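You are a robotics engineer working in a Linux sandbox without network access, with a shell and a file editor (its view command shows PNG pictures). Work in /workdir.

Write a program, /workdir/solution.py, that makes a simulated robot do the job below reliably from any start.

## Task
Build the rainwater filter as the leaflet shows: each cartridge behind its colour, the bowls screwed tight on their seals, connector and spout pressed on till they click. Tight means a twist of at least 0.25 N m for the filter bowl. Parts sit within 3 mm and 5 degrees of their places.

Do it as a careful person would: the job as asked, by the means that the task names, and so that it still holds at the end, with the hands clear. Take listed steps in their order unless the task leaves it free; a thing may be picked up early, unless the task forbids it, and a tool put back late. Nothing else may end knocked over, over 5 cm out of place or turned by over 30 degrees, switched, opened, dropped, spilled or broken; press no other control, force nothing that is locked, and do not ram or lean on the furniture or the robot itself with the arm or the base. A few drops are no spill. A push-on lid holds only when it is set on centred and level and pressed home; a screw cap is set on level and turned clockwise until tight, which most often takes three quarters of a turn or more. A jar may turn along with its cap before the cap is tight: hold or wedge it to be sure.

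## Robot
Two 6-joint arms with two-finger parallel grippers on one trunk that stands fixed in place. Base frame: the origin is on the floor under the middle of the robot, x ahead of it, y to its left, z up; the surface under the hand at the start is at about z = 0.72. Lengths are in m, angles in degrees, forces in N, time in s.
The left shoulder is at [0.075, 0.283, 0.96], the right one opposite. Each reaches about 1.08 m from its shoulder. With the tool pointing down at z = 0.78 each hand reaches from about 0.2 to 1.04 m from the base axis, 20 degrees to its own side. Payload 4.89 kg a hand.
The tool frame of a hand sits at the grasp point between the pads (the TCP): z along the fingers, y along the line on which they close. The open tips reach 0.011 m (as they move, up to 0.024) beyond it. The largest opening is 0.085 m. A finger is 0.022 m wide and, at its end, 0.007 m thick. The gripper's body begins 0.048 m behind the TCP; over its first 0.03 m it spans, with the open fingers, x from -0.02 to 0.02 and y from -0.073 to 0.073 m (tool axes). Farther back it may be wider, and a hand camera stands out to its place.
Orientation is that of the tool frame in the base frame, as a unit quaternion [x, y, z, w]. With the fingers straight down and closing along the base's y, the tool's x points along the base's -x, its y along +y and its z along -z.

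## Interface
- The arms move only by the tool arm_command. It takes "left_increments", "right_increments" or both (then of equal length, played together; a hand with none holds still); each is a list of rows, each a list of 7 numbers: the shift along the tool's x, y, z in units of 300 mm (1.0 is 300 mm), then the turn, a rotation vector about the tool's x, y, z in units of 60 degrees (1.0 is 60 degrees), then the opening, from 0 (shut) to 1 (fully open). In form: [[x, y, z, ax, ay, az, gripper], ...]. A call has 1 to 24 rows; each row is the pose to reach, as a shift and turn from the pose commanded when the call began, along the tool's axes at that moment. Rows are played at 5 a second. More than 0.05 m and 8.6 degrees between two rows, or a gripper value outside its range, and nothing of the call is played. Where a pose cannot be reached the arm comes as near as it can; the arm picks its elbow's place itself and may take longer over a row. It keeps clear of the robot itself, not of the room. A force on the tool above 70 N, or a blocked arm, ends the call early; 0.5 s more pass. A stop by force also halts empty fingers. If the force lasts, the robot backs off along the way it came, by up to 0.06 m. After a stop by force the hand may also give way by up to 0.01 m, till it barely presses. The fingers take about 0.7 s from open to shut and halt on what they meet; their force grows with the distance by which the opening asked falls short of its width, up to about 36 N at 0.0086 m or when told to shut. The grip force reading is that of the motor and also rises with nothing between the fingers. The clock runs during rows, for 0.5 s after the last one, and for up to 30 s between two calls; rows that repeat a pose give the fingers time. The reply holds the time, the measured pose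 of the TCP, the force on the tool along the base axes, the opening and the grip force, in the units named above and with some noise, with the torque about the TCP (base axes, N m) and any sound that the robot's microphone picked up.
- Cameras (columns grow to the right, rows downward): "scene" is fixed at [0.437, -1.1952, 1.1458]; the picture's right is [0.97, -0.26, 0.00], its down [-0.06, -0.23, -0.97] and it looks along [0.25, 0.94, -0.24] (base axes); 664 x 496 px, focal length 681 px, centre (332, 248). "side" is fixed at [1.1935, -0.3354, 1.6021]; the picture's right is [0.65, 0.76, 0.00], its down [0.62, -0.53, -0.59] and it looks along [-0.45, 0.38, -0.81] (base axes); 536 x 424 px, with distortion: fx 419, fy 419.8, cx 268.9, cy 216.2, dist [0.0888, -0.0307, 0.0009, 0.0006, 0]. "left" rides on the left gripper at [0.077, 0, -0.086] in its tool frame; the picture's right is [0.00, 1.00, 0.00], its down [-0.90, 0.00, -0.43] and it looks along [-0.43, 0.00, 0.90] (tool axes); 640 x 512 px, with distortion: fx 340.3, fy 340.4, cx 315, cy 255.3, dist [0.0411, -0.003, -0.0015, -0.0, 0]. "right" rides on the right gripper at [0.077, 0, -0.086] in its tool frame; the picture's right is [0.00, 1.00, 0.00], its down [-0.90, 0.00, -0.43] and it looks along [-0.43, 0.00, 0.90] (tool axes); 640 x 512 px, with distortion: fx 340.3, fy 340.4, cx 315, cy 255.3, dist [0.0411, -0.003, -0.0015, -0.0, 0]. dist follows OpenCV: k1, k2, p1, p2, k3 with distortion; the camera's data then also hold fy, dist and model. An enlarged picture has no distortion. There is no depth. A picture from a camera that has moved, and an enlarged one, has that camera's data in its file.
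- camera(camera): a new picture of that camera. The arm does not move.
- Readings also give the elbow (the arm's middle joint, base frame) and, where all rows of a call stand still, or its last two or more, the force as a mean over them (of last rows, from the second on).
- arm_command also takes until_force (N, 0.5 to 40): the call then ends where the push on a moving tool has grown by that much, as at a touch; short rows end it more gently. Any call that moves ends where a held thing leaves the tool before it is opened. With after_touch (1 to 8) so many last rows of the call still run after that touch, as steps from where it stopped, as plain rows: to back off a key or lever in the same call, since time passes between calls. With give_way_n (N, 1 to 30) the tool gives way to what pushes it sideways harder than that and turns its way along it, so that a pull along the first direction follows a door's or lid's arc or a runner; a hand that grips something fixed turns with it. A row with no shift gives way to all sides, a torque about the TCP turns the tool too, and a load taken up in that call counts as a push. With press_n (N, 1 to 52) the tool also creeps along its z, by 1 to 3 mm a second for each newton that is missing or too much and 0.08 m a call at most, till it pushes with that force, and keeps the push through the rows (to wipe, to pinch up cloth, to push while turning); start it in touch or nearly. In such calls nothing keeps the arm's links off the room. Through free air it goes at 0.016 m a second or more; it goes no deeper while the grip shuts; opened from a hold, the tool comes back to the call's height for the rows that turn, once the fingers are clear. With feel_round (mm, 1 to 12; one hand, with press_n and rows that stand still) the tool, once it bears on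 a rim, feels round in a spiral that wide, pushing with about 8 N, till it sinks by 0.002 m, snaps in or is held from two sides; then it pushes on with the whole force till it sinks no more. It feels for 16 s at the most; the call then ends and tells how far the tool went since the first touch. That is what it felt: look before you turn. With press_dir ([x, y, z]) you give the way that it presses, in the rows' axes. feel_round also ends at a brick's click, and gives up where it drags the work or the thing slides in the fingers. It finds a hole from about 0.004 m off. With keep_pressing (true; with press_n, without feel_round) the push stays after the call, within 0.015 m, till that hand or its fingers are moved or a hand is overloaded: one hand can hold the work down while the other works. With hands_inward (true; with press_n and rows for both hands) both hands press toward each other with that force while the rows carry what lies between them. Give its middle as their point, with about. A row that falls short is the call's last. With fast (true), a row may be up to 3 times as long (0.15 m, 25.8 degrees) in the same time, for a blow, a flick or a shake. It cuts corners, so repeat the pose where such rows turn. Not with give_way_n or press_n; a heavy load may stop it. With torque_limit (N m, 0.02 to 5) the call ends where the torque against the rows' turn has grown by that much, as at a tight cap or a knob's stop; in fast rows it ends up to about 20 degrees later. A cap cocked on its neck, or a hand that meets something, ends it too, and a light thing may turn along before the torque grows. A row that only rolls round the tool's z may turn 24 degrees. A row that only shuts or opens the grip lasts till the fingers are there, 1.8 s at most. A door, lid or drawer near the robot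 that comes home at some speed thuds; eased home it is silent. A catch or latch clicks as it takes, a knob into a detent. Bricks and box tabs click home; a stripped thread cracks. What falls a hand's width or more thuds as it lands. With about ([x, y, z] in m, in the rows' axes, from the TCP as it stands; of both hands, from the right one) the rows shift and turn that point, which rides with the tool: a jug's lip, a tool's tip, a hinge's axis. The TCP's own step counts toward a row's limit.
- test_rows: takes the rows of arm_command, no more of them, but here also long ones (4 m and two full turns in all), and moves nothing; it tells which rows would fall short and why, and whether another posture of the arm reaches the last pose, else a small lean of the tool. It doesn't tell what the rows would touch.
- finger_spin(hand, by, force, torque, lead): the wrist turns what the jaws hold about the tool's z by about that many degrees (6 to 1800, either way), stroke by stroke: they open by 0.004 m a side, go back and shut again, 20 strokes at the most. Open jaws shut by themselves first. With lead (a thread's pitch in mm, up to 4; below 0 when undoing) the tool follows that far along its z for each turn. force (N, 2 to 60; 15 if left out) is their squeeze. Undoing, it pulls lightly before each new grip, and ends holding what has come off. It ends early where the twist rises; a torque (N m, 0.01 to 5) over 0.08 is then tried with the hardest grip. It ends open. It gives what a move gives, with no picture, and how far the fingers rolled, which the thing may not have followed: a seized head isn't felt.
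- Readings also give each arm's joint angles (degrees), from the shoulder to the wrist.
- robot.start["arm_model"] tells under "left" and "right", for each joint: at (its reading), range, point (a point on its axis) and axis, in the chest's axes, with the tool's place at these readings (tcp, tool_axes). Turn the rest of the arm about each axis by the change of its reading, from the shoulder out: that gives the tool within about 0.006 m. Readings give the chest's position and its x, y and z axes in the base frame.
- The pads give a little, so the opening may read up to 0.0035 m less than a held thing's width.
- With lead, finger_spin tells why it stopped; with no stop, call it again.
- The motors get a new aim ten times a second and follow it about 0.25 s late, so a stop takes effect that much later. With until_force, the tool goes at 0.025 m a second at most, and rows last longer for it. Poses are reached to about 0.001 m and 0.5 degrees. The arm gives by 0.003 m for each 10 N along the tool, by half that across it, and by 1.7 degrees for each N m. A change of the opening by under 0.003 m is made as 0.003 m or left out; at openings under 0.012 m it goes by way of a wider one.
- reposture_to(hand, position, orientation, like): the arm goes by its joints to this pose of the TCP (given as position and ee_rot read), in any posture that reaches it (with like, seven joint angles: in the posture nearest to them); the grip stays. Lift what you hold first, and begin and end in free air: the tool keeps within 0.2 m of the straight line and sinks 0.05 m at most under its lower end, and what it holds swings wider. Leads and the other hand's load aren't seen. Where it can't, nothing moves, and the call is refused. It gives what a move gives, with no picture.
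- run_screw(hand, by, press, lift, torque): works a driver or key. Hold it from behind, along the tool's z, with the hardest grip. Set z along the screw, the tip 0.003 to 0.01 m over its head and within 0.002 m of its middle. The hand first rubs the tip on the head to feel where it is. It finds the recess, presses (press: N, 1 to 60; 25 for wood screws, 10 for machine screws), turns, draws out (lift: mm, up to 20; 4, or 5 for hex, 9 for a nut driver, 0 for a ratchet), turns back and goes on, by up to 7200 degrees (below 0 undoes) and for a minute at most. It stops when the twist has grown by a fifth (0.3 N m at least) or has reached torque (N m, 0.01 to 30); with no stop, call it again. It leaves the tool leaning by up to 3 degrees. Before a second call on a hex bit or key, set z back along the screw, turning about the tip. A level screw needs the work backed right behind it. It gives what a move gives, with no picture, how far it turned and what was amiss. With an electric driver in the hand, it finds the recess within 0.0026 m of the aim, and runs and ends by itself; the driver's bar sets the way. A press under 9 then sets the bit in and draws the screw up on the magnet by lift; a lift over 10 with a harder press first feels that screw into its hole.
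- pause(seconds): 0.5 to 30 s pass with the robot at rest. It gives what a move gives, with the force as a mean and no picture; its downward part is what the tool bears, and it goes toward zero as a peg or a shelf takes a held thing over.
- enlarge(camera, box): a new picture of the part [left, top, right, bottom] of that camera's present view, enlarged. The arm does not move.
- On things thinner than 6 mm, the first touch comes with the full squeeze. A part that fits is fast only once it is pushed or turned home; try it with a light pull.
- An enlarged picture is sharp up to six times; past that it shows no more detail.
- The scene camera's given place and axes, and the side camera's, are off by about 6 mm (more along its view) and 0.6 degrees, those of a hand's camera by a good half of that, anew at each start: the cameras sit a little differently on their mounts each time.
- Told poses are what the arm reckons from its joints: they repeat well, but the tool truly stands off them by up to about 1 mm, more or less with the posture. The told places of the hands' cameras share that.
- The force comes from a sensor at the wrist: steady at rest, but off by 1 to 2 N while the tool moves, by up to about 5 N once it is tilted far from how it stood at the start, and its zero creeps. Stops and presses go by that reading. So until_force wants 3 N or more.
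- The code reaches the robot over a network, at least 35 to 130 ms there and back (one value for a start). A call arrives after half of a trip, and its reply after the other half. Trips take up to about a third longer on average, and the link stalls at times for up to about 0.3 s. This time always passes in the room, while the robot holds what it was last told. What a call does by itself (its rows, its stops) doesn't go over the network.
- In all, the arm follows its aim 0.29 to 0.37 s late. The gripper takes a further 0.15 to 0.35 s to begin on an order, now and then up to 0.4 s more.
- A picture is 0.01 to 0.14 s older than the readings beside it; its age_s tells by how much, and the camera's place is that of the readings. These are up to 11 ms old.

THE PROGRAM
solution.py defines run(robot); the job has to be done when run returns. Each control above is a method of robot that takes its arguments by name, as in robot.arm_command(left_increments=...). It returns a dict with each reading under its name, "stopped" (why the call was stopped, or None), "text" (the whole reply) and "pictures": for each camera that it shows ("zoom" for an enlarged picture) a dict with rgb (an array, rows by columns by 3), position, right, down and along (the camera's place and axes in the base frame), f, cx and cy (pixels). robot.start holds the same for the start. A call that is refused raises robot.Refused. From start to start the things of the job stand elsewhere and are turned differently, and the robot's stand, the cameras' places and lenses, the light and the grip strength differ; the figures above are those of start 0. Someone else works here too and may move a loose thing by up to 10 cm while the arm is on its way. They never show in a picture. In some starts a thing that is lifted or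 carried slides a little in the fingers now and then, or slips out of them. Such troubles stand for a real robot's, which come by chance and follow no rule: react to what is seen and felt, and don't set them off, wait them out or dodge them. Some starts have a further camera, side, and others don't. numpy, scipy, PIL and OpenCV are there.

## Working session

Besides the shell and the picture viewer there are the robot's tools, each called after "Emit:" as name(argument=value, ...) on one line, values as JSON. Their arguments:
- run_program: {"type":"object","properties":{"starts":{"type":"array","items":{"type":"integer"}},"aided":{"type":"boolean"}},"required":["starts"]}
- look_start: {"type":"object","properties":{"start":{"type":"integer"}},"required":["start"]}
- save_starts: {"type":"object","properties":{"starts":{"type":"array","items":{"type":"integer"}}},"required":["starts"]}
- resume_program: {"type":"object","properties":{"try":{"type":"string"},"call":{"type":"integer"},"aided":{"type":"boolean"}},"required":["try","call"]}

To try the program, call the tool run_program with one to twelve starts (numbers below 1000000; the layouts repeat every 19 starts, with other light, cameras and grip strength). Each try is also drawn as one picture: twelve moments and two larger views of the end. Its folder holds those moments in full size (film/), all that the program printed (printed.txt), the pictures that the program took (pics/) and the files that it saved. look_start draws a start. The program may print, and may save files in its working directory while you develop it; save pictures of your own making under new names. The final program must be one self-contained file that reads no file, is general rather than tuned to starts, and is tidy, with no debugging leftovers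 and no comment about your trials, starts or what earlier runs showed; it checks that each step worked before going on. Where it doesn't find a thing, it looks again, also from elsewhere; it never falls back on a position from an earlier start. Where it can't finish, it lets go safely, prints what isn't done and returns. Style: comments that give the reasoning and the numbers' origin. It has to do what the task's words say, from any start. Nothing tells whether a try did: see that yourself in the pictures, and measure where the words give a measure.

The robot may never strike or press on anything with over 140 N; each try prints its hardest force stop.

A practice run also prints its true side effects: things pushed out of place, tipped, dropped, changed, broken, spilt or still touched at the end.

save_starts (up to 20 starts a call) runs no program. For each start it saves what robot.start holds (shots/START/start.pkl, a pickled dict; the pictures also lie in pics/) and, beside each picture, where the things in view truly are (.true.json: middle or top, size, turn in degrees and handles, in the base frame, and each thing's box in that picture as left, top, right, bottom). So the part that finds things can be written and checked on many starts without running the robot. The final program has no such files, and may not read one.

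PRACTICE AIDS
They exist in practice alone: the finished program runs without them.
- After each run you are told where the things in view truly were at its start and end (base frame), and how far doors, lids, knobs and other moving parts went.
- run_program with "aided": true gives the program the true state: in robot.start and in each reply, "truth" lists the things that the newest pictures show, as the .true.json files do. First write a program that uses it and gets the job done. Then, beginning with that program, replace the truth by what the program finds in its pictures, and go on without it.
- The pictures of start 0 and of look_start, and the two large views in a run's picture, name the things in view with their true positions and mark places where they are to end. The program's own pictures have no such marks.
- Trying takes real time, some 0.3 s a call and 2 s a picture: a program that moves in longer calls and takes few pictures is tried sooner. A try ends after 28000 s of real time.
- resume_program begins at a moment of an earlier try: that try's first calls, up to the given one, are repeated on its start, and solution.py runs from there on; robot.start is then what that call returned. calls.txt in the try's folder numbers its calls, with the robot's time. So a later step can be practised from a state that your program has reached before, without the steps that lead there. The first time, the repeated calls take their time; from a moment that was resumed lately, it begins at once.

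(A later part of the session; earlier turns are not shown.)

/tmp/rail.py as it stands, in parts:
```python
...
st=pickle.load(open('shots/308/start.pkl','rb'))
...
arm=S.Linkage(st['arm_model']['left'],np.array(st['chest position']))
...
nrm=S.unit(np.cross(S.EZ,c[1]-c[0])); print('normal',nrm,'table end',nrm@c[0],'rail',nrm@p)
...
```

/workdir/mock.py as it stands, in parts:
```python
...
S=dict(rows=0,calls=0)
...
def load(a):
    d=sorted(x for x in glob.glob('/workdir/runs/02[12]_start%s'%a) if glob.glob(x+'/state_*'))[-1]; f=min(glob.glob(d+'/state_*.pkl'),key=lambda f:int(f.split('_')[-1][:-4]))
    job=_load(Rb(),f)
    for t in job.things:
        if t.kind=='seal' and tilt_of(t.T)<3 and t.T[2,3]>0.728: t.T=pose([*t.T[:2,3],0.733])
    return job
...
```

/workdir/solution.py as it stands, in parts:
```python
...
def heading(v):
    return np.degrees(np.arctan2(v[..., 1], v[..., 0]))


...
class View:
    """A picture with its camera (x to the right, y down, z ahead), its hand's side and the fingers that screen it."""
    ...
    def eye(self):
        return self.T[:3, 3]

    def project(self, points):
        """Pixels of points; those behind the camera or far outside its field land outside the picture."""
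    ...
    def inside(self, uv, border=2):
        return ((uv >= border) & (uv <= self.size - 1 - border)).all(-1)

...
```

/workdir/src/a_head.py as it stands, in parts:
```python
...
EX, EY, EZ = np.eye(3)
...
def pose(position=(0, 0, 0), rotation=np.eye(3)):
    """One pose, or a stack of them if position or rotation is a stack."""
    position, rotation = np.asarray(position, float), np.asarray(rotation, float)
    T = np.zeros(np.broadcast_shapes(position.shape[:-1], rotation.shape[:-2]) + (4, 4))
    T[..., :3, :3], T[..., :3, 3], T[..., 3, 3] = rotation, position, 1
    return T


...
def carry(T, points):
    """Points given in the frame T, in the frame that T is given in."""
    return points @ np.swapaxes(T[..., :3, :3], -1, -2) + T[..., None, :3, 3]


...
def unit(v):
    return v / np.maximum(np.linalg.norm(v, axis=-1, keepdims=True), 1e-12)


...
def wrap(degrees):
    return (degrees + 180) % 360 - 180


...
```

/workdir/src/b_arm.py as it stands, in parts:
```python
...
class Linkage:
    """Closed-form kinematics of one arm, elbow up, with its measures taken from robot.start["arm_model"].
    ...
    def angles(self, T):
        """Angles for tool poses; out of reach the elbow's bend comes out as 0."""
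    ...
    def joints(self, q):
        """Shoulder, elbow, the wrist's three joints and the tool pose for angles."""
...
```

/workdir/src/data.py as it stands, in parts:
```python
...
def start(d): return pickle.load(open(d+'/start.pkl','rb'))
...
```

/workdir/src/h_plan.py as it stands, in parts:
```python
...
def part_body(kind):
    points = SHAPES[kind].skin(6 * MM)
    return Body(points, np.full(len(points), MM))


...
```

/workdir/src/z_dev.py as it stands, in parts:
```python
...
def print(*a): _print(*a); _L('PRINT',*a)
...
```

```bash
cd /workdir && cat >> /tmp/rail.py <<'E'
print('starts',st['left_position'],st['right_position'],nrm@np.array(st['left_position']))
print('foot',arm.foot,nrm@arm.foot, st['left_joint angles'])
print('start joints',arm.joints(arm.angles(tool0))[0], arm.joints(arm.angles(tool0))[0]@nrm)
E
python3 /tmp/rail.py | tail -8; ls runs; grep -rn -i "railing\|fence" --include=*.py . | grep -v src_bak | grep -v "^./solution" | cut -c1-200; ls *.md *.txt 2>/dev/null
```

```text
0.055 [0.256 0.346 0.448 0.322 0.356] 0.23921101678767215
starts [0.3493, 0.9009, 1.0611] [0.5593, 0.0349, 1.0252] 0.392957291588536
foot [0.06 0.42 0.96] 0.25553647134313384 [-72.8, 8.2, 0.0, 93.2, 101.4, 90.0, -72.8]
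start joints [[0.06  0.42  0.96 ]
 [0.078 0.478 1.381]
 [0.192 0.845 1.303]
 [0.32  0.805 1.303]
 [0.349 0.901 1.303]] [0.256 0.284 0.464 0.346 0.393]
002_start13
003_start13
005_start5
006_start5
007_start5
008_start5
009_start5
010_start5
011_start114
011_start126
011_start130
012_start115
012_start116
012_start117
012_start118
012_start120
012_start121
012_start122
012_start127
012_start128
012_start129
012_start131
012_start132
013_start0
014_start0
014_start5
015_start190
015_start192
015_start195
015_start199
016_start195
017_start195
018_start195
019_start190
020_start195
021_start190
021_start191
021_start192
021_start193
021_start194
021_start195
021_start196
021_start197
021_start198
021_start199
021_start200
021_start201
022_start202
022_start203
022_start204
022_start205
022_start206
022_start207
022_start208
023_start190
023_start191
023_start194
023_start195
023_start200
023_start202
024_start190
024_start191
024_start194
024_start195
024_start200
024_start202
025_start192
025_start193
025_start196
025_start197
025_start203
025_start206
026_start194
026_start197
026_start198
026_start203
026_start205
026_start207
027_start198
028_start212
028_start213
028_start218
028_start219
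028_start220
028_start221
028_start223
028_start227
029_start196
029_start198
030_start304
030_start305
030_start306
030_start309
030_start310
030_start311
030_start312
030_start317
031_start307
031_start308
031_start314
031_start316
031_start319
031_start320
031_start321
031_start322
./src/h_plan.py:43:    """What one hand has to keep clear of. A railing, 0.3 m higher than the table, runs 0.15 m or more beyond the things
./src/h_plan.py:45:    knows, except to the right, and except over the railing's height where it is drawn in to its shoulder."""
./src/h_plan.py:50:        self.fence = ConvexHull(np.r_[ground, ground + 0.4 * right][:, :2]).equations
./src/h_plan.py:62:        # The way to the railing, less the forearm's radius for the balls and a cell's for the hand.
./src/h_plan.py:65:        inside = allowed - (points[..., :2] @ self.fence[:, :2].T + self.fence[:, 2]).max(-1)
./src/a_head.py:113:    """Tool axes with the fingers leaning from straight down toward the azimuth, the camera trailing."""
./runs/026_start194/solution.py:103:    """Tool axes with the fingers leaning from straight down toward the azimuth, the camera trailing."""
./runs/026_start194/solution.py:933:    """What one hand has to keep clear of. A railing, 0.3 m higher than the table, runs 0.15 m or more beyond the things
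./runs/026_start194/solution.py:935:    knows, except to the right, and except over the railing's height where it is drawn in to its shoulder."""
./runs/026_start194/solution.py:939:        self.hand, self.scene, self.fence = hand, scene, ConvexHull(np.r_[ground, ground + 0.4 * right][:, :2]).equations
./runs/026_start194/solution.py:953:        inside = allowed - (points[..., :2] @ self.fence[:, :2].T + self.fence[:, 2]).max(-1)
./runs/028_start221/solution.py:104:    """Tool axes with the fingers leaning from straight down toward the azimuth, the camera trailing."""
./runs/028_start221/solution.py:939:    """What one hand has to keep clear of. A railing, 0.3 m higher than the table, runs 0.15 m or more beyond the things
./runs/028_start221/solution.py:941:    knows, except to the right, and except over the railing's height where it is drawn in to its shoulder."""
./runs/028_start221/solution.py:945:        self.hand, self.scene, self.fence = hand, scene, ConvexHull(np.r_[ground, ground + 0.4 * right][:, :2]).equations
./runs/028_start221/solution.py:959:        inside = allowed - (points[..., :2] @ self.fence[:, :2].T + self.fence[:, 2]).max(-1)
./runs/026_start198/solution.py:103:    """Tool axes with the fingers leaning from straight down toward the azimuth, the camera trailing."""
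./runs/026_start198/solution.py:933:    """What one hand has to keep clear of. A railing, 0.3 m higher than the table, runs 0.15 m or more beyond the things
./runs/026_start198/solution.py:935:    knows, except to the right, and except over the railing's height where it is drawn in to its shoulder."""
./runs/026_start198/solution.py:939:        self.hand, self.scene, self.fence = hand, scene, ConvexHull(np.r_[ground, ground + 0.4 * right][:, :2]).equations
./runs/026_start198/solution.py:953:        inside = allowed - (points[..., :2] @ self.fence[:, :2].T + self.fence[:, 2]).max(-1)
./runs/031_start314/solution.py:113:    """Tool axes with the fingers leaning from straight down toward the azimuth, the camera trailing."""
./runs/031_start314/solution.py:1013:    """What one hand has to keep clear of. A railing, 0.3 m higher than the table, runs 0.15 m or more beyond the things
./runs/031_start314/solution.py:1015:    knows, except to the right, and except over the railing's height where it is drawn in to its shoulder."""
./runs/031_start314/solution.py:1020:        self.fence = ConvexHull(np.r_[ground, ground + 0.4 * right][:, :2]).equations
./runs/031_start314/solution.py:1032:        # The way to the railing, less the forearm's radius for the balls and a cell's for the hand.
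./runs/031_start314/solution.py:1035:        inside = allowed - (points[..., :2] @ self.fence[:, :2].T + self.fence[:, 2]).max(-1)
./runs/025_start196/solution.py:103:    """Tool axes with the fingers leaning from straight down toward the azimuth, the camera trailing."""
./runs/025_start196/solution.py:923:    """What one hand has to keep clear of. A railing, 0.3 m higher than the table, runs about 0.2 m beyond the things
./runs/025_start196/solution.py:928:        self.hand, self.scene, self.fence = hand, scene, ConvexHull(np.r_[ground, ground + 0.4 * right][:, :2]).equations
./runs/025_start196/solution.py:940:        inside = 0.1 - (points[..., :2] @ self.fence[:, :2].T + self.fence[:, 2]).max(-1)
./runs/028_start212/solution.py:104:    """Tool axes with the fingers leaning from straight down toward the azimuth, the camera trailing."""
./runs/028_start212/solution.py:939:    """What one hand has to keep clear of. A railing, 0.3 m higher than the table, runs 0.15 m or more beyond the things
./runs/028_start212/solution.py:941:    knows, except to the right, and except over the railing's height where it is drawn in to its shoulder."""
./runs/028_start212/solution.py:945:        self.hand, self.scene, self.fence = hand, scene, ConvexHull(np.r_[ground, ground + 0.4 * right][:, :2]).equations
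./runs/028_start212/solution.py:959:        inside = allowed - (points[..., :2] @ self.fence[:, :2].T + self.fence[:, 2]).max(-1)
./runs/030_start306/solution.py:113:    """Tool axes with the fingers leaning from straight down toward the azimuth, the camera trailing."""
./runs/030_start306/solution.py:1013:    """What one hand has to keep clear of. A railing, 0.3 m higher than the table, runs 0.15 m or more beyond the things
./runs/030_start306/solution.py:1015:    knows, except to the right, and except over the railing's height where it is drawn in to its shoulder."""
./runs/030_start306/solution.py:1020:        self.fence = ConvexHull(np.r_[ground, ground + 0.4 * right][:, :2]).equations
./runs/030_start306/solution.py:1032:        # The way to the railing, less the forearm's radius for the balls and a cell's for the hand.
./runs/030_start306/solution.py:1035:        inside = allowed - (points[..., :2] @ self.fence[:, :2].T + self.fence[:, 2]).max(-1)
./runs/025_start206/solution.py:103:    """Tool axes with the fingers leaning from straight down toward the azimuth, the camera trailing."""
./runs/025_start206/solution.py:923:    """What one hand has to keep clear of. A railing, 0.3 m higher than the table, runs about 0.2 m beyond the things
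./runs/025_start206/solution.py:928:        self.hand, self.scene, self.fence = hand, scene, ConvexHull(np.r_[ground, ground + 0.4 * right][:, :2]).equations
./runs/025_start206/solution.py:940:        inside = 0.1 - (points[..., :2] @ self.fence[:, :2].T + self.fence[:, 2]).max(-1)
./runs/028_start220/solution.py:104:    """Tool axes with the fingers leaning from straight down toward the azimuth, the camera trailing."""
./runs/028_start220/solution.py:939:    """What one hand has to keep clear of. A railing, 0.3 m higher than the table, runs 0.15 m or more beyond the things
./runs/028_start220/solution.py:941:    knows, except to the right, and except over the railing's height where it is drawn in to its shoulder."""
./runs/028_start220/solution.py:945:        self.hand, self.scene, self.fence = hand, scene, ConvexHull(np.r_[ground, ground + 0.4 * right][:, :2]).equations
./runs/028_start220/solution.py:959:        inside = allowed - (points[..., :2] @ self.fence[:, :2].T + self.fence[:, 2]).max(-1)
./runs/021_start192/solution.py:103:    """Tool axes with the fingers leaning from straight down toward the azimuth, the camera trailing."""
./runs/021_start192/solution.py:908:    """What one hand has to keep clear of. A railing, 0.3 m higher than the table, runs about 0.2 m beyond the things
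./runs/021_start192/solution.py:913:        self.hand, self.scene, self.fence = hand, scene, ConvexHull(np.r_[ground, ground + 0.4 * right][:, :2]).equations
./runs/021_start192/solution.py:925:        inside = 0.1 - (points[..., :2] @ self.fence[:, :2].T + self.fence[:, 2]).max(-1)
./runs/014_start5/solution.py:103:    """Tool axes with the fingers leaning from straight down toward the azimuth, the camera trailing."""
./runs/014_start5/solution.py:888:    """What one hand has to keep clear of. Nothing is known of the furniture round the table (its railing stands
./runs/014_start5/solution.py:892:        self.hand, self.scene, self.fence = hand, scene, ConvexHull(ground[:, :2]).equations
./runs/014_start5/solution.py:904:        inside = 0.1 - (points[..., :2] @ self.fence[:, :2].T + self.fence[:, 2]).max(-1)
./runs/015_start192/solution.py:103:    """Tool axes with the fingers leaning from straight down toward the azimuth, the camera trailing."""
./runs/015_start192/solution.py:887:    """What one hand has to keep clear of. A railing, 0.3 m higher than the table, runs about 0.2 m beyond the things
./runs/015_start192/solution.py:892:        self.hand, self.scene, self.fence = hand, scene, ConvexHull(np.r_[ground, ground + 0.4 * right][:, :2]).equations
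./runs/015_start192/solution.py:904:        inside = 0.1 - (points[..., :2] @ self.fence[:, :2].T + self.fence[:, 2]).max(-1)
./runs/028_start223/solution.py:104:    """Tool axes with the fingers leaning from straight down toward the azimuth, the camera trailing."""
./runs/028_start223/solution.py:939:    """What one hand has to keep clear of. A railing, 0.3 m higher than the table, runs 0.15 m or more beyond the things
./runs/028_start223/solution.py:941:    knows, except to the right, and except over the railing's height where it is drawn in to its shoulder."""
./runs/028_start223/solution.py:945:        self.hand, self.scene, self.fence = hand, scene, ConvexHull(np.r_[ground, ground + 0.4 * right][:, :2]).equations
./runs/028_start223/solution.py:959:        inside = allowed - (points[..., :2] @ self.fence[:, :2].T + self.fence[:, 2]).max(-1)
./runs/022_start203/solution.py:103:    """Tool axes with the fingers leaning from straight down toward the azimuth, the camera trailing."""
./runs/022_start203/solution.py:908:    """What one hand has to keep clear of. A railing, 0.3 m higher than the table, runs about 0.2 m beyond the things
./runs/022_start203/solution.py:913:        self.hand, self.scene, self.fence = hand, scene, ConvexHull(np.r_[ground, ground + 0.4 * right][:, :2]).equations
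./runs/022_start203/solution.py:925:        inside = 0.1 - (points[..., :2] @ self.fence[:, :2].T + self.fence[:, 2]).max(-1)
./runs/028_start218/solution.py:104:    """Tool axes with the fingers leaning from straight down toward the azimuth, the camera trailing."""
./runs/028_start218/solution.py:939:    """What one hand has to keep clear of. A railing, 0.3 m higher than the table, runs 0.15 m or more beyond the things
./runs/028_start218/solution.py:941:    knows, except to the right, and except over the railing's height where it is drawn in to its shoulder."""
./runs/028_start218/solution.py:945:        self.hand, self.scene, self.fence = hand, scene, ConvexHull(np.r_[ground, ground + 0.4 * right][:, :2]).equations
./runs/028_start218/solution.py:959:        inside = allowed - (points[..., :2] @ self.fence[:, :2].T + self.fence[:, 2]).max(-1)
./runs/021_start193/solution.py:103:    """Tool axes with the fingers leaning from straight down toward the azimuth, the camera trailing."""
./runs/021_start193/solution.py:908:    """What one hand has to keep clear of. A railing, 0.3 m higher than the table, runs about 0.2 m beyond the things
./runs/021_start193/solution.py:913:        self.hand, self.scene, self.fence = hand, scene, ConvexHull(np.r_[ground, ground + 0.4 * right][:, :2]).equations
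./runs/021_start193/solution.py:925:        inside = 0.1 - (points[..., :2] @ self.fence[:, :2].T + self.fence[:, 2]).max(-1)
./runs/031_start322/solution.py:113:    """Tool axes with the fingers leaning from straight down toward the azimuth, the camera trailing."""
./runs/031_start322/solution.py:1013:    """What one hand has to keep clear of. A railing, 0.3 m higher than the table, runs 0.15 m or more beyond the things
./runs/031_start322/solution.py:1015:    knows, except to the right, and except over the railing's height where it is drawn in to its shoulder."""
./runs/031_start322/solution.py:1020:        self.fence = ConvexHull(np.r_[ground, ground + 0.4 * right][:, :2]).equations
./runs/031_start322/solution.py:1032:        # The way to the railing, less the forearm's radius for the balls and a cell's for the hand.
./runs/031_start322/solution.py:1035:        inside = allowed - (points[..., :2] @ self.fence[:, :2].T + self.fence[:, 2]).max(-1)
./runs/022_start208/solution.py:103:    """Tool axes with the fingers leaning from straight down toward the azimuth, the camera trailing."""
./runs/022_start208/solution.py:908:    """What one hand has to keep clear of. A railing, 0.3 m higher than the table, runs about 0.2 m beyond the things
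./runs/022_start208/solution.py:913:        self.hand, self.scene, self.fence = hand, scene, ConvexHull(np.r_[ground, ground + 0.4 * right][:, :2]).equations
./runs/022_start208/solution.py:925:        inside = 0.1 - (points[..., :2] @ self.fence[:, :2].T + self.fence[:, 2]).max(-1)
./runs/030_start317/solution.py:113:    """Tool axes with the fingers leaning from straight down toward the azimuth, the camera trailing."""
./runs/030_start317/solution.py:1013:    """What one hand has to keep clear of. A railing, 0.3 m higher than the table, runs 0.15 m or more beyond the things
./runs/030_start317/solution.py:1015:    knows, except to the right, and except over the railing's height where it is drawn in to its shoulder."""
< truncated lines 208-395 >
...elf.hand, self.scene, self.fence = hand, scene, ConvexHull(np.r_[ground, ground + 0.4 * right][:, :2]).equations
./runs/015_start195/solution.py:904:        inside = 0.1 - (points[..., :2] @ self.fence[:, :2].T + self.fence[:, 2]).max(-1)
./runs/022_start207/solution.py:103:    """Tool axes with the fingers leaning from straight down toward the azimuth, the camera trailing."""
./runs/022_start207/solution.py:908:    """What one hand has to keep clear of. A railing, 0.3 m higher than the table, runs about 0.2 m beyond the things
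./runs/022_start207/solution.py:913:        self.hand, self.scene, self.fence = hand, scene, ConvexHull(np.r_[ground, ground + 0.4 * right][:, :2]).equations
./runs/022_start207/solution.py:925:        inside = 0.1 - (points[..., :2] @ self.fence[:, :2].T + self.fence[:, 2]).max(-1)
./runs/031_start307/solution.py:113:    """Tool axes with the fingers leaning from straight down toward the azimuth, the camera trailing."""
./runs/031_start307/solution.py:1013:    """What one hand has to keep clear of. A railing, 0.3 m higher than the table, runs 0.15 m or more beyond the things
./runs/031_start307/solution.py:1015:    knows, except to the right, and except over the railing's height where it is drawn in to its shoulder."""
./runs/031_start307/solution.py:1020:        self.fence = ConvexHull(np.r_[ground, ground + 0.4 * right][:, :2]).equations
./runs/031_start307/solution.py:1032:        # The way to the railing, less the forearm's radius for the balls and a cell's for the hand.
./runs/031_start307/solution.py:1035:        inside = allowed - (points[..., :2] @ self.fence[:, :2].T + self.fence[:, 2]).max(-1)
./runs/021_start190/solution.py:103:    """Tool axes with the fingers leaning from straight down toward the azimuth, the camera trailing."""
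./runs/021_start190/solution.py:908:    """What one hand has to keep clear of. A railing, 0.3 m higher than the table, runs about 0.2 m beyond the things
./runs/021_start190/solution.py:913:        self.hand, self.scene, self.fence = hand, scene, ConvexHull(np.r_[ground, ground + 0.4 * right][:, :2]).equations
./runs/021_start190/solution.py:925:        inside = 0.1 - (points[..., :2] @ self.fence[:, :2].T + self.fence[:, 2]).max(-1)
./runs/031_start319/solution.py:113:    """Tool axes with the fingers leaning from straight down toward the azimuth, the camera trailing."""
./runs/031_start319/solution.py:1013:    """What one hand has to keep clear of. A railing, 0.3 m higher than the table, runs 0.15 m or more beyond the things
./runs/031_start319/solution.py:1015:    knows, except to the right, and except over the railing's height where it is drawn in to its shoulder."""
./runs/031_start319/solution.py:1020:        self.fence = ConvexHull(np.r_[ground, ground + 0.4 * right][:, :2]).equations
./runs/031_start319/solution.py:1032:        # The way to the railing, less the forearm's radius for the balls and a cell's for the hand.
./runs/031_start319/solution.py:1035:        inside = allowed - (points[..., :2] @ self.fence[:, :2].T + self.fence[:, 2]).max(-1)
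./runs/026_start205/solution.py:103:    """Tool axes with the fingers leaning from straight down toward the azimuth, the camera trailing."""
./runs/026_start205/solution.py:933:    """What one hand has to keep clear of. A railing, 0.3 m higher than the table, runs 0.15 m or more beyond the things
./runs/026_start205/solution.py:935:    knows, except to the right, and except over the railing's height where it is drawn in to its shoulder."""
./runs/026_start205/solution.py:939:        self.hand, self.scene, self.fence = hand, scene, ConvexHull(np.r_[ground, ground + 0.4 * right][:, :2]).equations
./runs/026_start205/solution.py:953:        inside = allowed - (points[..., :2] @ self.fence[:, :2].T + self.fence[:, 2]).max(-1)
./runs/015_start199/solution.py:103:    """Tool axes with the fingers leaning from straight down toward the azimuth, the camera trailing."""
./runs/015_start199/solution.py:887:    """What one hand has to keep clear of. A railing, 0.3 m higher than the table, runs about 0.2 m beyond the things
./runs/015_start199/solution.py:892:        self.hand, self.scene, self.fence = hand, scene, ConvexHull(np.r_[ground, ground + 0.4 * right][:, :2]).equations
./runs/015_start199/solution.py:904:        inside = 0.1 - (points[..., :2] @ self.fence[:, :2].T + self.fence[:, 2]).max(-1)
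./runs/018_start195/solution.py:103:    """Tool axes with the fingers leaning from straight down toward the azimuth, the camera trailing."""
./runs/018_start195/solution.py:887:    """What one hand has to keep clear of. A railing, 0.3 m higher than the table, runs about 0.2 m beyond the things
./runs/018_start195/solution.py:892:        self.hand, self.scene, self.fence = hand, scene, ConvexHull(np.r_[ground, ground + 0.4 * right][:, :2]).equations
./runs/018_start195/solution.py:904:        inside = 0.1 - (points[..., :2] @ self.fence[:, :2].T + self.fence[:, 2]).max(-1)
./runs/023_start202/solution.py:103:    """Tool axes with the fingers leaning from straight down toward the azimuth, the camera trailing."""
./runs/023_start202/solution.py:921:    """What one hand has to keep clear of. A railing, 0.3 m higher than the table, runs about 0.2 m beyond the things
./runs/023_start202/solution.py:926:        self.hand, self.scene, self.fence = hand, scene, ConvexHull(np.r_[ground, ground + 0.4 * right][:, :2]).equations
./runs/023_start202/solution.py:938:        inside = 0.1 - (points[..., :2] @ self.fence[:, :2].T + self.fence[:, 2]).max(-1)
./runs/024_start195/solution.py:103:    """Tool axes with the fingers leaning from straight down toward the azimuth, the camera trailing."""
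./runs/024_start195/solution.py:921:    """What one hand has to keep clear of. A railing, 0.3 m higher than the table, runs about 0.2 m beyond the things
./runs/024_start195/solution.py:926:        self.hand, self.scene, self.fence = hand, scene, ConvexHull(np.r_[ground, ground + 0.4 * right][:, :2]).equations
./runs/024_start195/solution.py:938:        inside = 0.1 - (points[..., :2] @ self.fence[:, :2].T + self.fence[:, 2]).max(-1)
./runs/030_start310/solution.py:113:    """Tool axes with the fingers leaning from straight down toward the azimuth, the camera trailing."""
./runs/030_start310/solution.py:1013:    """What one hand has to keep clear of. A railing, 0.3 m higher than the table, runs 0.15 m or more beyond the things
./runs/030_start310/solution.py:1015:    knows, except to the right, and except over the railing's height where it is drawn in to its shoulder."""
./runs/030_start310/solution.py:1020:        self.fence = ConvexHull(np.r_[ground, ground + 0.4 * right][:, :2]).equations
./runs/030_start310/solution.py:1032:        # The way to the railing, less the forearm's radius for the balls and a cell's for the hand.
./runs/030_start310/solution.py:1035:        inside = allowed - (points[..., :2] @ self.fence[:, :2].T + self.fence[:, 2]).max(-1)
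./runs/023_start195/solution.py:103:    """Tool axes with the fingers leaning from straight down toward the azimuth, the camera trailing."""
./runs/023_start195/solution.py:921:    """What one hand has to keep clear of. A railing, 0.3 m higher than the table, runs about 0.2 m beyond the things
./runs/023_start195/solution.py:926:        self.hand, self.scene, self.fence = hand, scene, ConvexHull(np.r_[ground, ground + 0.4 * right][:, :2]).equations
./runs/023_start195/solution.py:938:        inside = 0.1 - (points[..., :2] @ self.fence[:, :2].T + self.fence[:, 2]).max(-1)
./runs/021_start191/solution.py:103:    """Tool axes with the fingers leaning from straight down toward the azimuth, the camera trailing."""
./runs/021_start191/solution.py:908:    """What one hand has to keep clear of. A railing, 0.3 m higher than the table, runs about 0.2 m beyond the things
./runs/021_start191/solution.py:913:        self.hand, self.scene, self.fence = hand, scene, ConvexHull(np.r_[ground, ground + 0.4 * right][:, :2]).equations
./runs/021_start191/solution.py:925:        inside = 0.1 - (points[..., :2] @ self.fence[:, :2].T + self.fence[:, 2]).max(-1)
./runs/021_start195/solution.py:103:    """Tool axes with the fingers leaning from straight down toward the azimuth, the camera trailing."""
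./runs/021_start195/solution.py:908:    """What one hand has to keep clear of. A railing, 0.3 m higher than the table, runs about 0.2 m beyond the things
./runs/021_start195/solution.py:913:        self.hand, self.scene, self.fence = hand, scene, ConvexHull(np.r_[ground, ground + 0.4 * right][:, :2]).equations
./runs/021_start195/solution.py:925:        inside = 0.1 - (points[..., :2] @ self.fence[:, :2].T + self.fence[:, 2]).max(-1)
./runs/021_start194/solution.py:103:    """Tool axes with the fingers leaning from straight down toward the azimuth, the camera trailing."""
./runs/021_start194/solution.py:908:    """What one hand has to keep clear of. A railing, 0.3 m higher than the table, runs about 0.2 m beyond the things
./runs/021_start194/solution.py:913:        self.hand, self.scene, self.fence = hand, scene, ConvexHull(np.r_[ground, ground + 0.4 * right][:, :2]).equations
./runs/021_start194/solution.py:925:        inside = 0.1 - (points[..., :2] @ self.fence[:, :2].T + self.fence[:, 2]).max(-1)
./runs/015_start190/solution.py:103:    """Tool axes with the fingers leaning from straight down toward the azimuth, the camera trailing."""
./runs/015_start190/solution.py:887:    """What one hand has to keep clear of. A railing, 0.3 m higher than the table, runs about 0.2 m beyond the things
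./runs/015_start190/solution.py:892:        self.hand, self.scene, self.fence = hand, scene, ConvexHull(np.r_[ground, ground + 0.4 * right][:, :2]).equations
./runs/015_start190/solution.py:904:        inside = 0.1 - (points[..., :2] @ self.fence[:, :2].T + self.fence[:, 2]).max(-1)
./runs/020_start195/solution.py:103:    """Tool axes with the fingers leaning from straight down toward the azimuth, the camera trailing."""
./runs/020_start195/solution.py:887:    """What one hand has to keep clear of. A railing, 0.3 m higher than the table, runs about 0.2 m beyond the things
./runs/020_start195/solution.py:892:        self.hand, self.scene, self.fence = hand, scene, ConvexHull(np.r_[ground, ground + 0.4 * right][:, :2]).equations
./runs/020_start195/solution.py:904:        inside = 0.1 - (points[..., :2] @ self.fence[:, :2].T + self.fence[:, 2]).max(-1)
./runs/023_start191/solution.py:103:    """Tool axes with the fingers leaning from straight down toward the azimuth, the camera trailing."""
./runs/023_start191/solution.py:921:    """What one hand has to keep clear of. A railing, 0.3 m higher than the table, runs about 0.2 m beyond the things
./runs/023_start191/solution.py:926:        self.hand, self.scene, self.fence = hand, scene, ConvexHull(np.r_[ground, ground + 0.4 * right][:, :2]).equations
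./runs/023_start191/solution.py:938:        inside = 0.1 - (points[..., :2] @ self.fence[:, :2].T + self.fence[:, 2]).max(-1)
./runs/017_start195/solution.py:103:    """Tool axes with the fingers leaning from straight down toward the azimuth, the camera trailing."""
./runs/017_start195/solution.py:887:    """What one hand has to keep clear of. A railing, 0.3 m higher than the table, runs about 0.2 m beyond the things
./runs/017_start195/solution.py:892:        self.hand, self.scene, self.fence = hand, scene, ConvexHull(np.r_[ground, ground + 0.4 * right][:, :2]).equations
./runs/017_start195/solution.py:904:        inside = 0.1 - (points[..., :2] @ self.fence[:, :2].T + self.fence[:, 2]).max(-1)
./runs/023_start194/solution.py:103:    """Tool axes with the fingers leaning from straight down toward the azimuth, the camera trailing."""
./runs/023_start194/solution.py:921:    """What one hand has to keep clear of. A railing, 0.3 m higher than the table, runs about 0.2 m beyond the things
./runs/023_start194/solution.py:926:        self.hand, self.scene, self.fence = hand, scene, ConvexHull(np.r_[ground, ground + 0.4 * right][:, :2]).equations
./runs/023_start194/solution.py:938:        inside = 0.1 - (points[..., :2] @ self.fence[:, :2].T + self.fence[:, 2]).max(-1)
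./runs/030_start304/solution.py:113:    """Tool axes with the fingers leaning from straight down toward the azimuth, the camera trailing."""
./runs/030_start304/solution.py:1013:    """What one hand has to keep clear of. A railing, 0.3 m higher than the table, runs 0.15 m or more beyond the things
./runs/030_start304/solution.py:1015:    knows, except to the right, and except over the railing's height where it is drawn in to its shoulder."""
./runs/030_start304/solution.py:1020:        self.fence = ConvexHull(np.r_[ground, ground + 0.4 * right][:, :2]).equations
./runs/030_start304/solution.py:1032:        # The way to the railing, less the forearm's radius for the balls and a cell's for the hand.
./runs/030_start304/solution.py:1035:        inside = allowed - (points[..., :2] @ self.fence[:, :2].T + self.fence[:, 2]).max(-1)
./runs/021_start200/solution.py:103:    """Tool axes with the fingers leaning from straight down toward the azimuth, the camera trailing."""
./runs/021_start200/solution.py:908:    """What one hand has to keep clear of. A railing, 0.3 m higher than the table, runs about 0.2 m beyond the things
./runs/021_start200/solution.py:913:        self.hand, self.scene, self.fence = hand, scene, ConvexHull(np.r_[ground, ground + 0.4 * right][:, :2]).equations
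./runs/021_start200/solution.py:925:        inside = 0.1 - (points[..., :2] @ self.fence[:, :2].T + self.fence[:, 2]).max(-1)
./runs/028_start227/solution.py:104:    """Tool axes with the fingers leaning from straight down toward the azimuth, the camera trailing."""
./runs/028_start227/solution.py:939:    """What one hand has to keep clear of. A railing, 0.3 m higher than the table, runs 0.15 m or more beyond the things
./runs/028_start227/solution.py:941:    knows, except to the right, and except over the railing's height where it is drawn in to its shoulder."""
./runs/028_start227/solution.py:945:        self.hand, self.scene, self.fence = hand, scene, ConvexHull(np.r_[ground, ground + 0.4 * right][:, :2]).equations
./runs/028_start227/solution.py:959:        inside = allowed - (points[..., :2] @ self.fence[:, :2].T + self.fence[:, 2]).max(-1)
./runs/013_start0/solution.py:103:    """Tool axes with the fingers leaning from straight down toward the azimuth, the camera trailing."""
./runs/013_start0/solution.py:885:    """What one hand has to keep clear of. Nothing is known of the furniture round the table (its railing stands
./runs/013_start0/solution.py:889:        self.hand, self.scene, self.fence = hand, scene, ConvexHull(ground[:, :2]).equations
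./runs/013_start0/solution.py:901:        inside = 0.1 - (points[..., :2] @ self.fence[:, :2].T + self.fence[:, 2]).max(-1)
o1.txt
o2.txt
summ.txt
```

```bash
cd /workdir && cp solution.py /workdir/solution_v16.py && cat > rails.py <<'E'
# registers each layout's table to that of start 308 by the grain, to get the railing's line for offline checks
import glob,json,pickle,sys,os,numpy as np,cv2
from PIL import Image
import solution_v16 as S
R=0.0012
def feats(d,n=14):
    P=[];D=[]; sift=cv2.SIFT_create(1500,contrastThreshold=0.01)
    for f in sorted(glob.glob(d+'/pics/*_left.png')+glob.glob(d+'/pics/*_right.png'))[:n+2]:
        j=json.load(open(f[:-4]+'.json')); j['rgb']=np.array(Image.open(f).convert('RGB')); v=S.View(j)
        z=v.T[:3,2]
        if z[2]>-0.5: continue
        c=v.eye+z*(0.72-v.eye[2])/z[2]; g=np.arange(-0.35,0.35,R)
        X,Y=np.meshgrid(c[0]+g,c[1]+g); uv=v.project(np.stack([X,Y,0*X+0.72],-1)).astype(np.float32)
        im=cv2.remap(cv2.cvtColor(v.rgb,cv2.COLOR_RGB2GRAY),uv[...,0],uv[...,1],cv2.INTER_LINEAR)
        m=cv2.erode(v.inside(uv).astype(np.uint8),np.ones((15,15)))
        k,de=sift.detectAndCompute(im,m)
        if de is not None: P+=[np.array(x.pt)*R+c[:2]-0.35 for x in k]; D.append(de)
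    return np.array(P,np.float32),np.concatenate(D)
P0,D0=feats('runs/031_start308')
out={}
for a in range(190,209):
    d=sorted(glob.glob('runs/02[12]_start%d'%a))[-1]; P,D=feats(d)
    m=cv2.BFMatcher().match(D,D0); m=sorted(m,key=lambda x:x.distance)[:2500]
    A,inl=cv2.estimateAffinePartial2D(P0[[x.trainIdx for x in m]],P[[x.queryIdx for x in m]],ransacReprojThreshold=0.006,maxIters=20000)
    s=np.hypot(*A[:,0][:2]); Rm=A[:,:2]/s
    n=Rm@[-0.705,0.709]; p=A[:,:2]@[0.2977,1.0126]+A[:,2]
    out[a%19]=(n,n@p,A); print(a%19,'inl',inl.sum(),'scale %.3f'%s,'normal %.0f'%S.heading(n),'rail %.3f'%(n@p),flush=True)
pickle.dump(out,open('rails.pkl','wb'))
E
time python3 rails.py
```

```text
0 inl 125 scale 0.995 normal 90 rail 0.600
1 inl 50 scale 0.996 normal 90 rail 0.602
2 inl 91 scale 1.005 normal 135 rail 0.503
3 inl 250 scale 0.980 normal 90 rail 0.590
4 inl 25 scale 0.994 normal 134 rail 0.515
5 inl 306 scale 1.003 normal 90 rail 0.659
6 inl 25 scale 1.002 normal 90 rail 0.612
7 inl 47 scale 1.010 normal 90 rail 0.562
8 inl 188 scale 1.005 normal 89 rail 0.616
9 inl 93 scale 1.001 normal 90 rail 0.604
10 inl 177 scale 1.005 normal 90 rail 0.659
11 inl 69 scale 0.986 normal 90 rail 0.600
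12 inl 22 scale 1.006 normal 136 rail 0.495
13 inl 73 scale 1.008 normal 90 rail 0.618
14 inl 200 scale 0.988 normal 90 rail 0.649
15 inl 104 scale 1.003 normal 90 rail 0.662
16 inl 110 scale 0.995 normal 90 rail 0.608
17 inl 112 scale 0.992 normal 90 rail 0.556
18 inl 126 scale 0.993 normal 90 rail 0.651
real	2m7.786s
user	3m28.996s
sys	0m5.214s
```

```bash
cd /workdir && cat > /tmp/r2.py <<'E'
import sys; sys.argv=['x']; exec(open('/workdir/mock.py').read().split("if __name__")[0])
RA=pickle.load(open('/workdir/rails.pkl','rb'))
for a in range(190,209):
    job=load(a); n,d,_=RA[a%19]; n=np.r_[n,0]
    ext={}
    for t in job.things:
        if t.T is not None: ext[t.kind]=max(ext.get(t.kind,-9),(carry(t.T,part_body(t.kind).points)@n).max())
    k=max(ext,key=ext.get); L=[t for t in job.things if t.kind=='leaflet'][0]
    right=unit(np.cross(np.r_[job.ground,job.starts].mean(0),EZ))
    print(a%19,'n %.0f'%heading(n),'things %.3f %-6s'%(d-ext[k],k[:6]),'start %.3f'%(d-job.starts[0]@n),'foot %.3f'%(d-job.hands[0].arm.foot@n),'leaflet h %.0f d %.2f'%(wrap(heading(L.T[:3,0])-heading(n)),d-L.T[:3,3]@n),'left dir %.0f'%wrap(heading(-right)-heading(n)))
E
python3 /tmp/r2.py; cat > /tmp/r3.py <<'E'
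import sys,glob,json,pickle,numpy as np; sys.path.insert(0,'/workdir'); import solution_v16 as S
RA=pickle.load(open('/workdir/rails.pkl','rb'))
out=[]
for d in sorted(glob.glob('/workdir/runs/02[5689]_*')):
    a=int(d.split('start')[1]); n,r,_=RA[a%19]; n=np.r_[n,0]
    try: st=pickle.load(open(d+'/start.pkl','rb')); f=open(d+'/calls.pkl','rb')
    except Exception: continue
    arm=S.Linkage(st['arm_model']['left'],np.array(st['chest position'])); best=9
    try:
      while 1:
        _,nm,k,rep=pickle.load(f)
        if 'left_position' in rep:
            T=S.pose(rep['left_position'],S.Rotation.from_quat(rep['left_ee_rot']).as_matrix()); J=arm.joints(arm.angles(T))[0][2:]
            best=min(best,np.hypot(np.maximum(r-J@n,0),np.maximum(J[:,2]-1.005,0)).min())
    except EOFError: out.append('%d:%.3f'%(a%19,best))
print(*out)
E
python3 /tmp/r3.py
```

```text
0 n 90 things 0.194 bowl   start 0.318 foot 0.181 leaflet h -179 d 0.60 left dir 12
1 n 90 things 0.183 bowl   start 0.289 foot 0.182 leaflet h -176 d 0.64 left dir 12
2 n 135 things 0.196 bowl   start 0.126 foot 0.251 leaflet h -175 d 0.58 left dir 3
3 n 90 things 0.182 bowl   start 0.193 foot 0.171 leaflet h -175 d 0.57 left dir 12
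4 n 134 things 0.200 bowl   start 0.374 foot 0.252 leaflet h -179 d 0.67 left dir 6
5 n 90 things 0.215 bowl   start 0.288 foot 0.238 leaflet h -180 d 0.63 left dir 16
6 n 90 things 0.251 bowl   start 0.418 foot 0.191 leaflet h -175 d 0.61 left dir 10
7 n 90 things 0.190 bowl   start 0.317 foot 0.142 leaflet h 172 d 0.62 left dir 8
8 n 89 things 0.195 bowl   start 0.216 foot 0.196 leaflet h -172 d 0.56 left dir 11
9 n 90 things 0.233 bowl   start 0.314 foot 0.184 leaflet h -175 d 0.61 left dir 11
10 n 90 things 0.200 bowl   start 0.272 foot 0.239 leaflet h 179 d 0.66 left dir 14
11 n 90 things 0.227 bowl   start 0.304 foot 0.180 leaflet h -174 d 0.61 left dir 11
12 n 136 things 0.227 bowl   start 0.388 foot 0.249 leaflet h 176 d 0.73 left dir 1
13 n 90 things 0.198 bowl   start 0.399 foot 0.197 leaflet h -176 d 0.74 left dir 16
14 n 90 things 0.212 bowl   start 0.282 foot 0.229 leaflet h -177 d 0.56 left dir 10
15 n 90 things 0.190 bowl   start 0.275 foot 0.241 leaflet h -178 d 0.66 left dir 17
16 n 90 things 0.232 bowl   start 0.286 foot 0.188 leaflet h -177 d 0.59 left dir 10
17 n 90 things 0.186 bowl   start 0.266 foot 0.136 leaflet h -173 d 0.60 left dir -1
18 n 90 things 0.188 bowl   start 0.316 foot 0.231 leaflet h 173 d 0.69 left dir 2
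2:0.164 3:0.119 6:0.172 7:0.102 13:0.134 16:0.156 4:0.339 7:0.101 8:0.129 13:0.134 15:0.134 17:0.118 3:0.118 4:0.155 9:0.156 10:0.140 11:0.150 12:0.154 14:0.149 18:0.130
```

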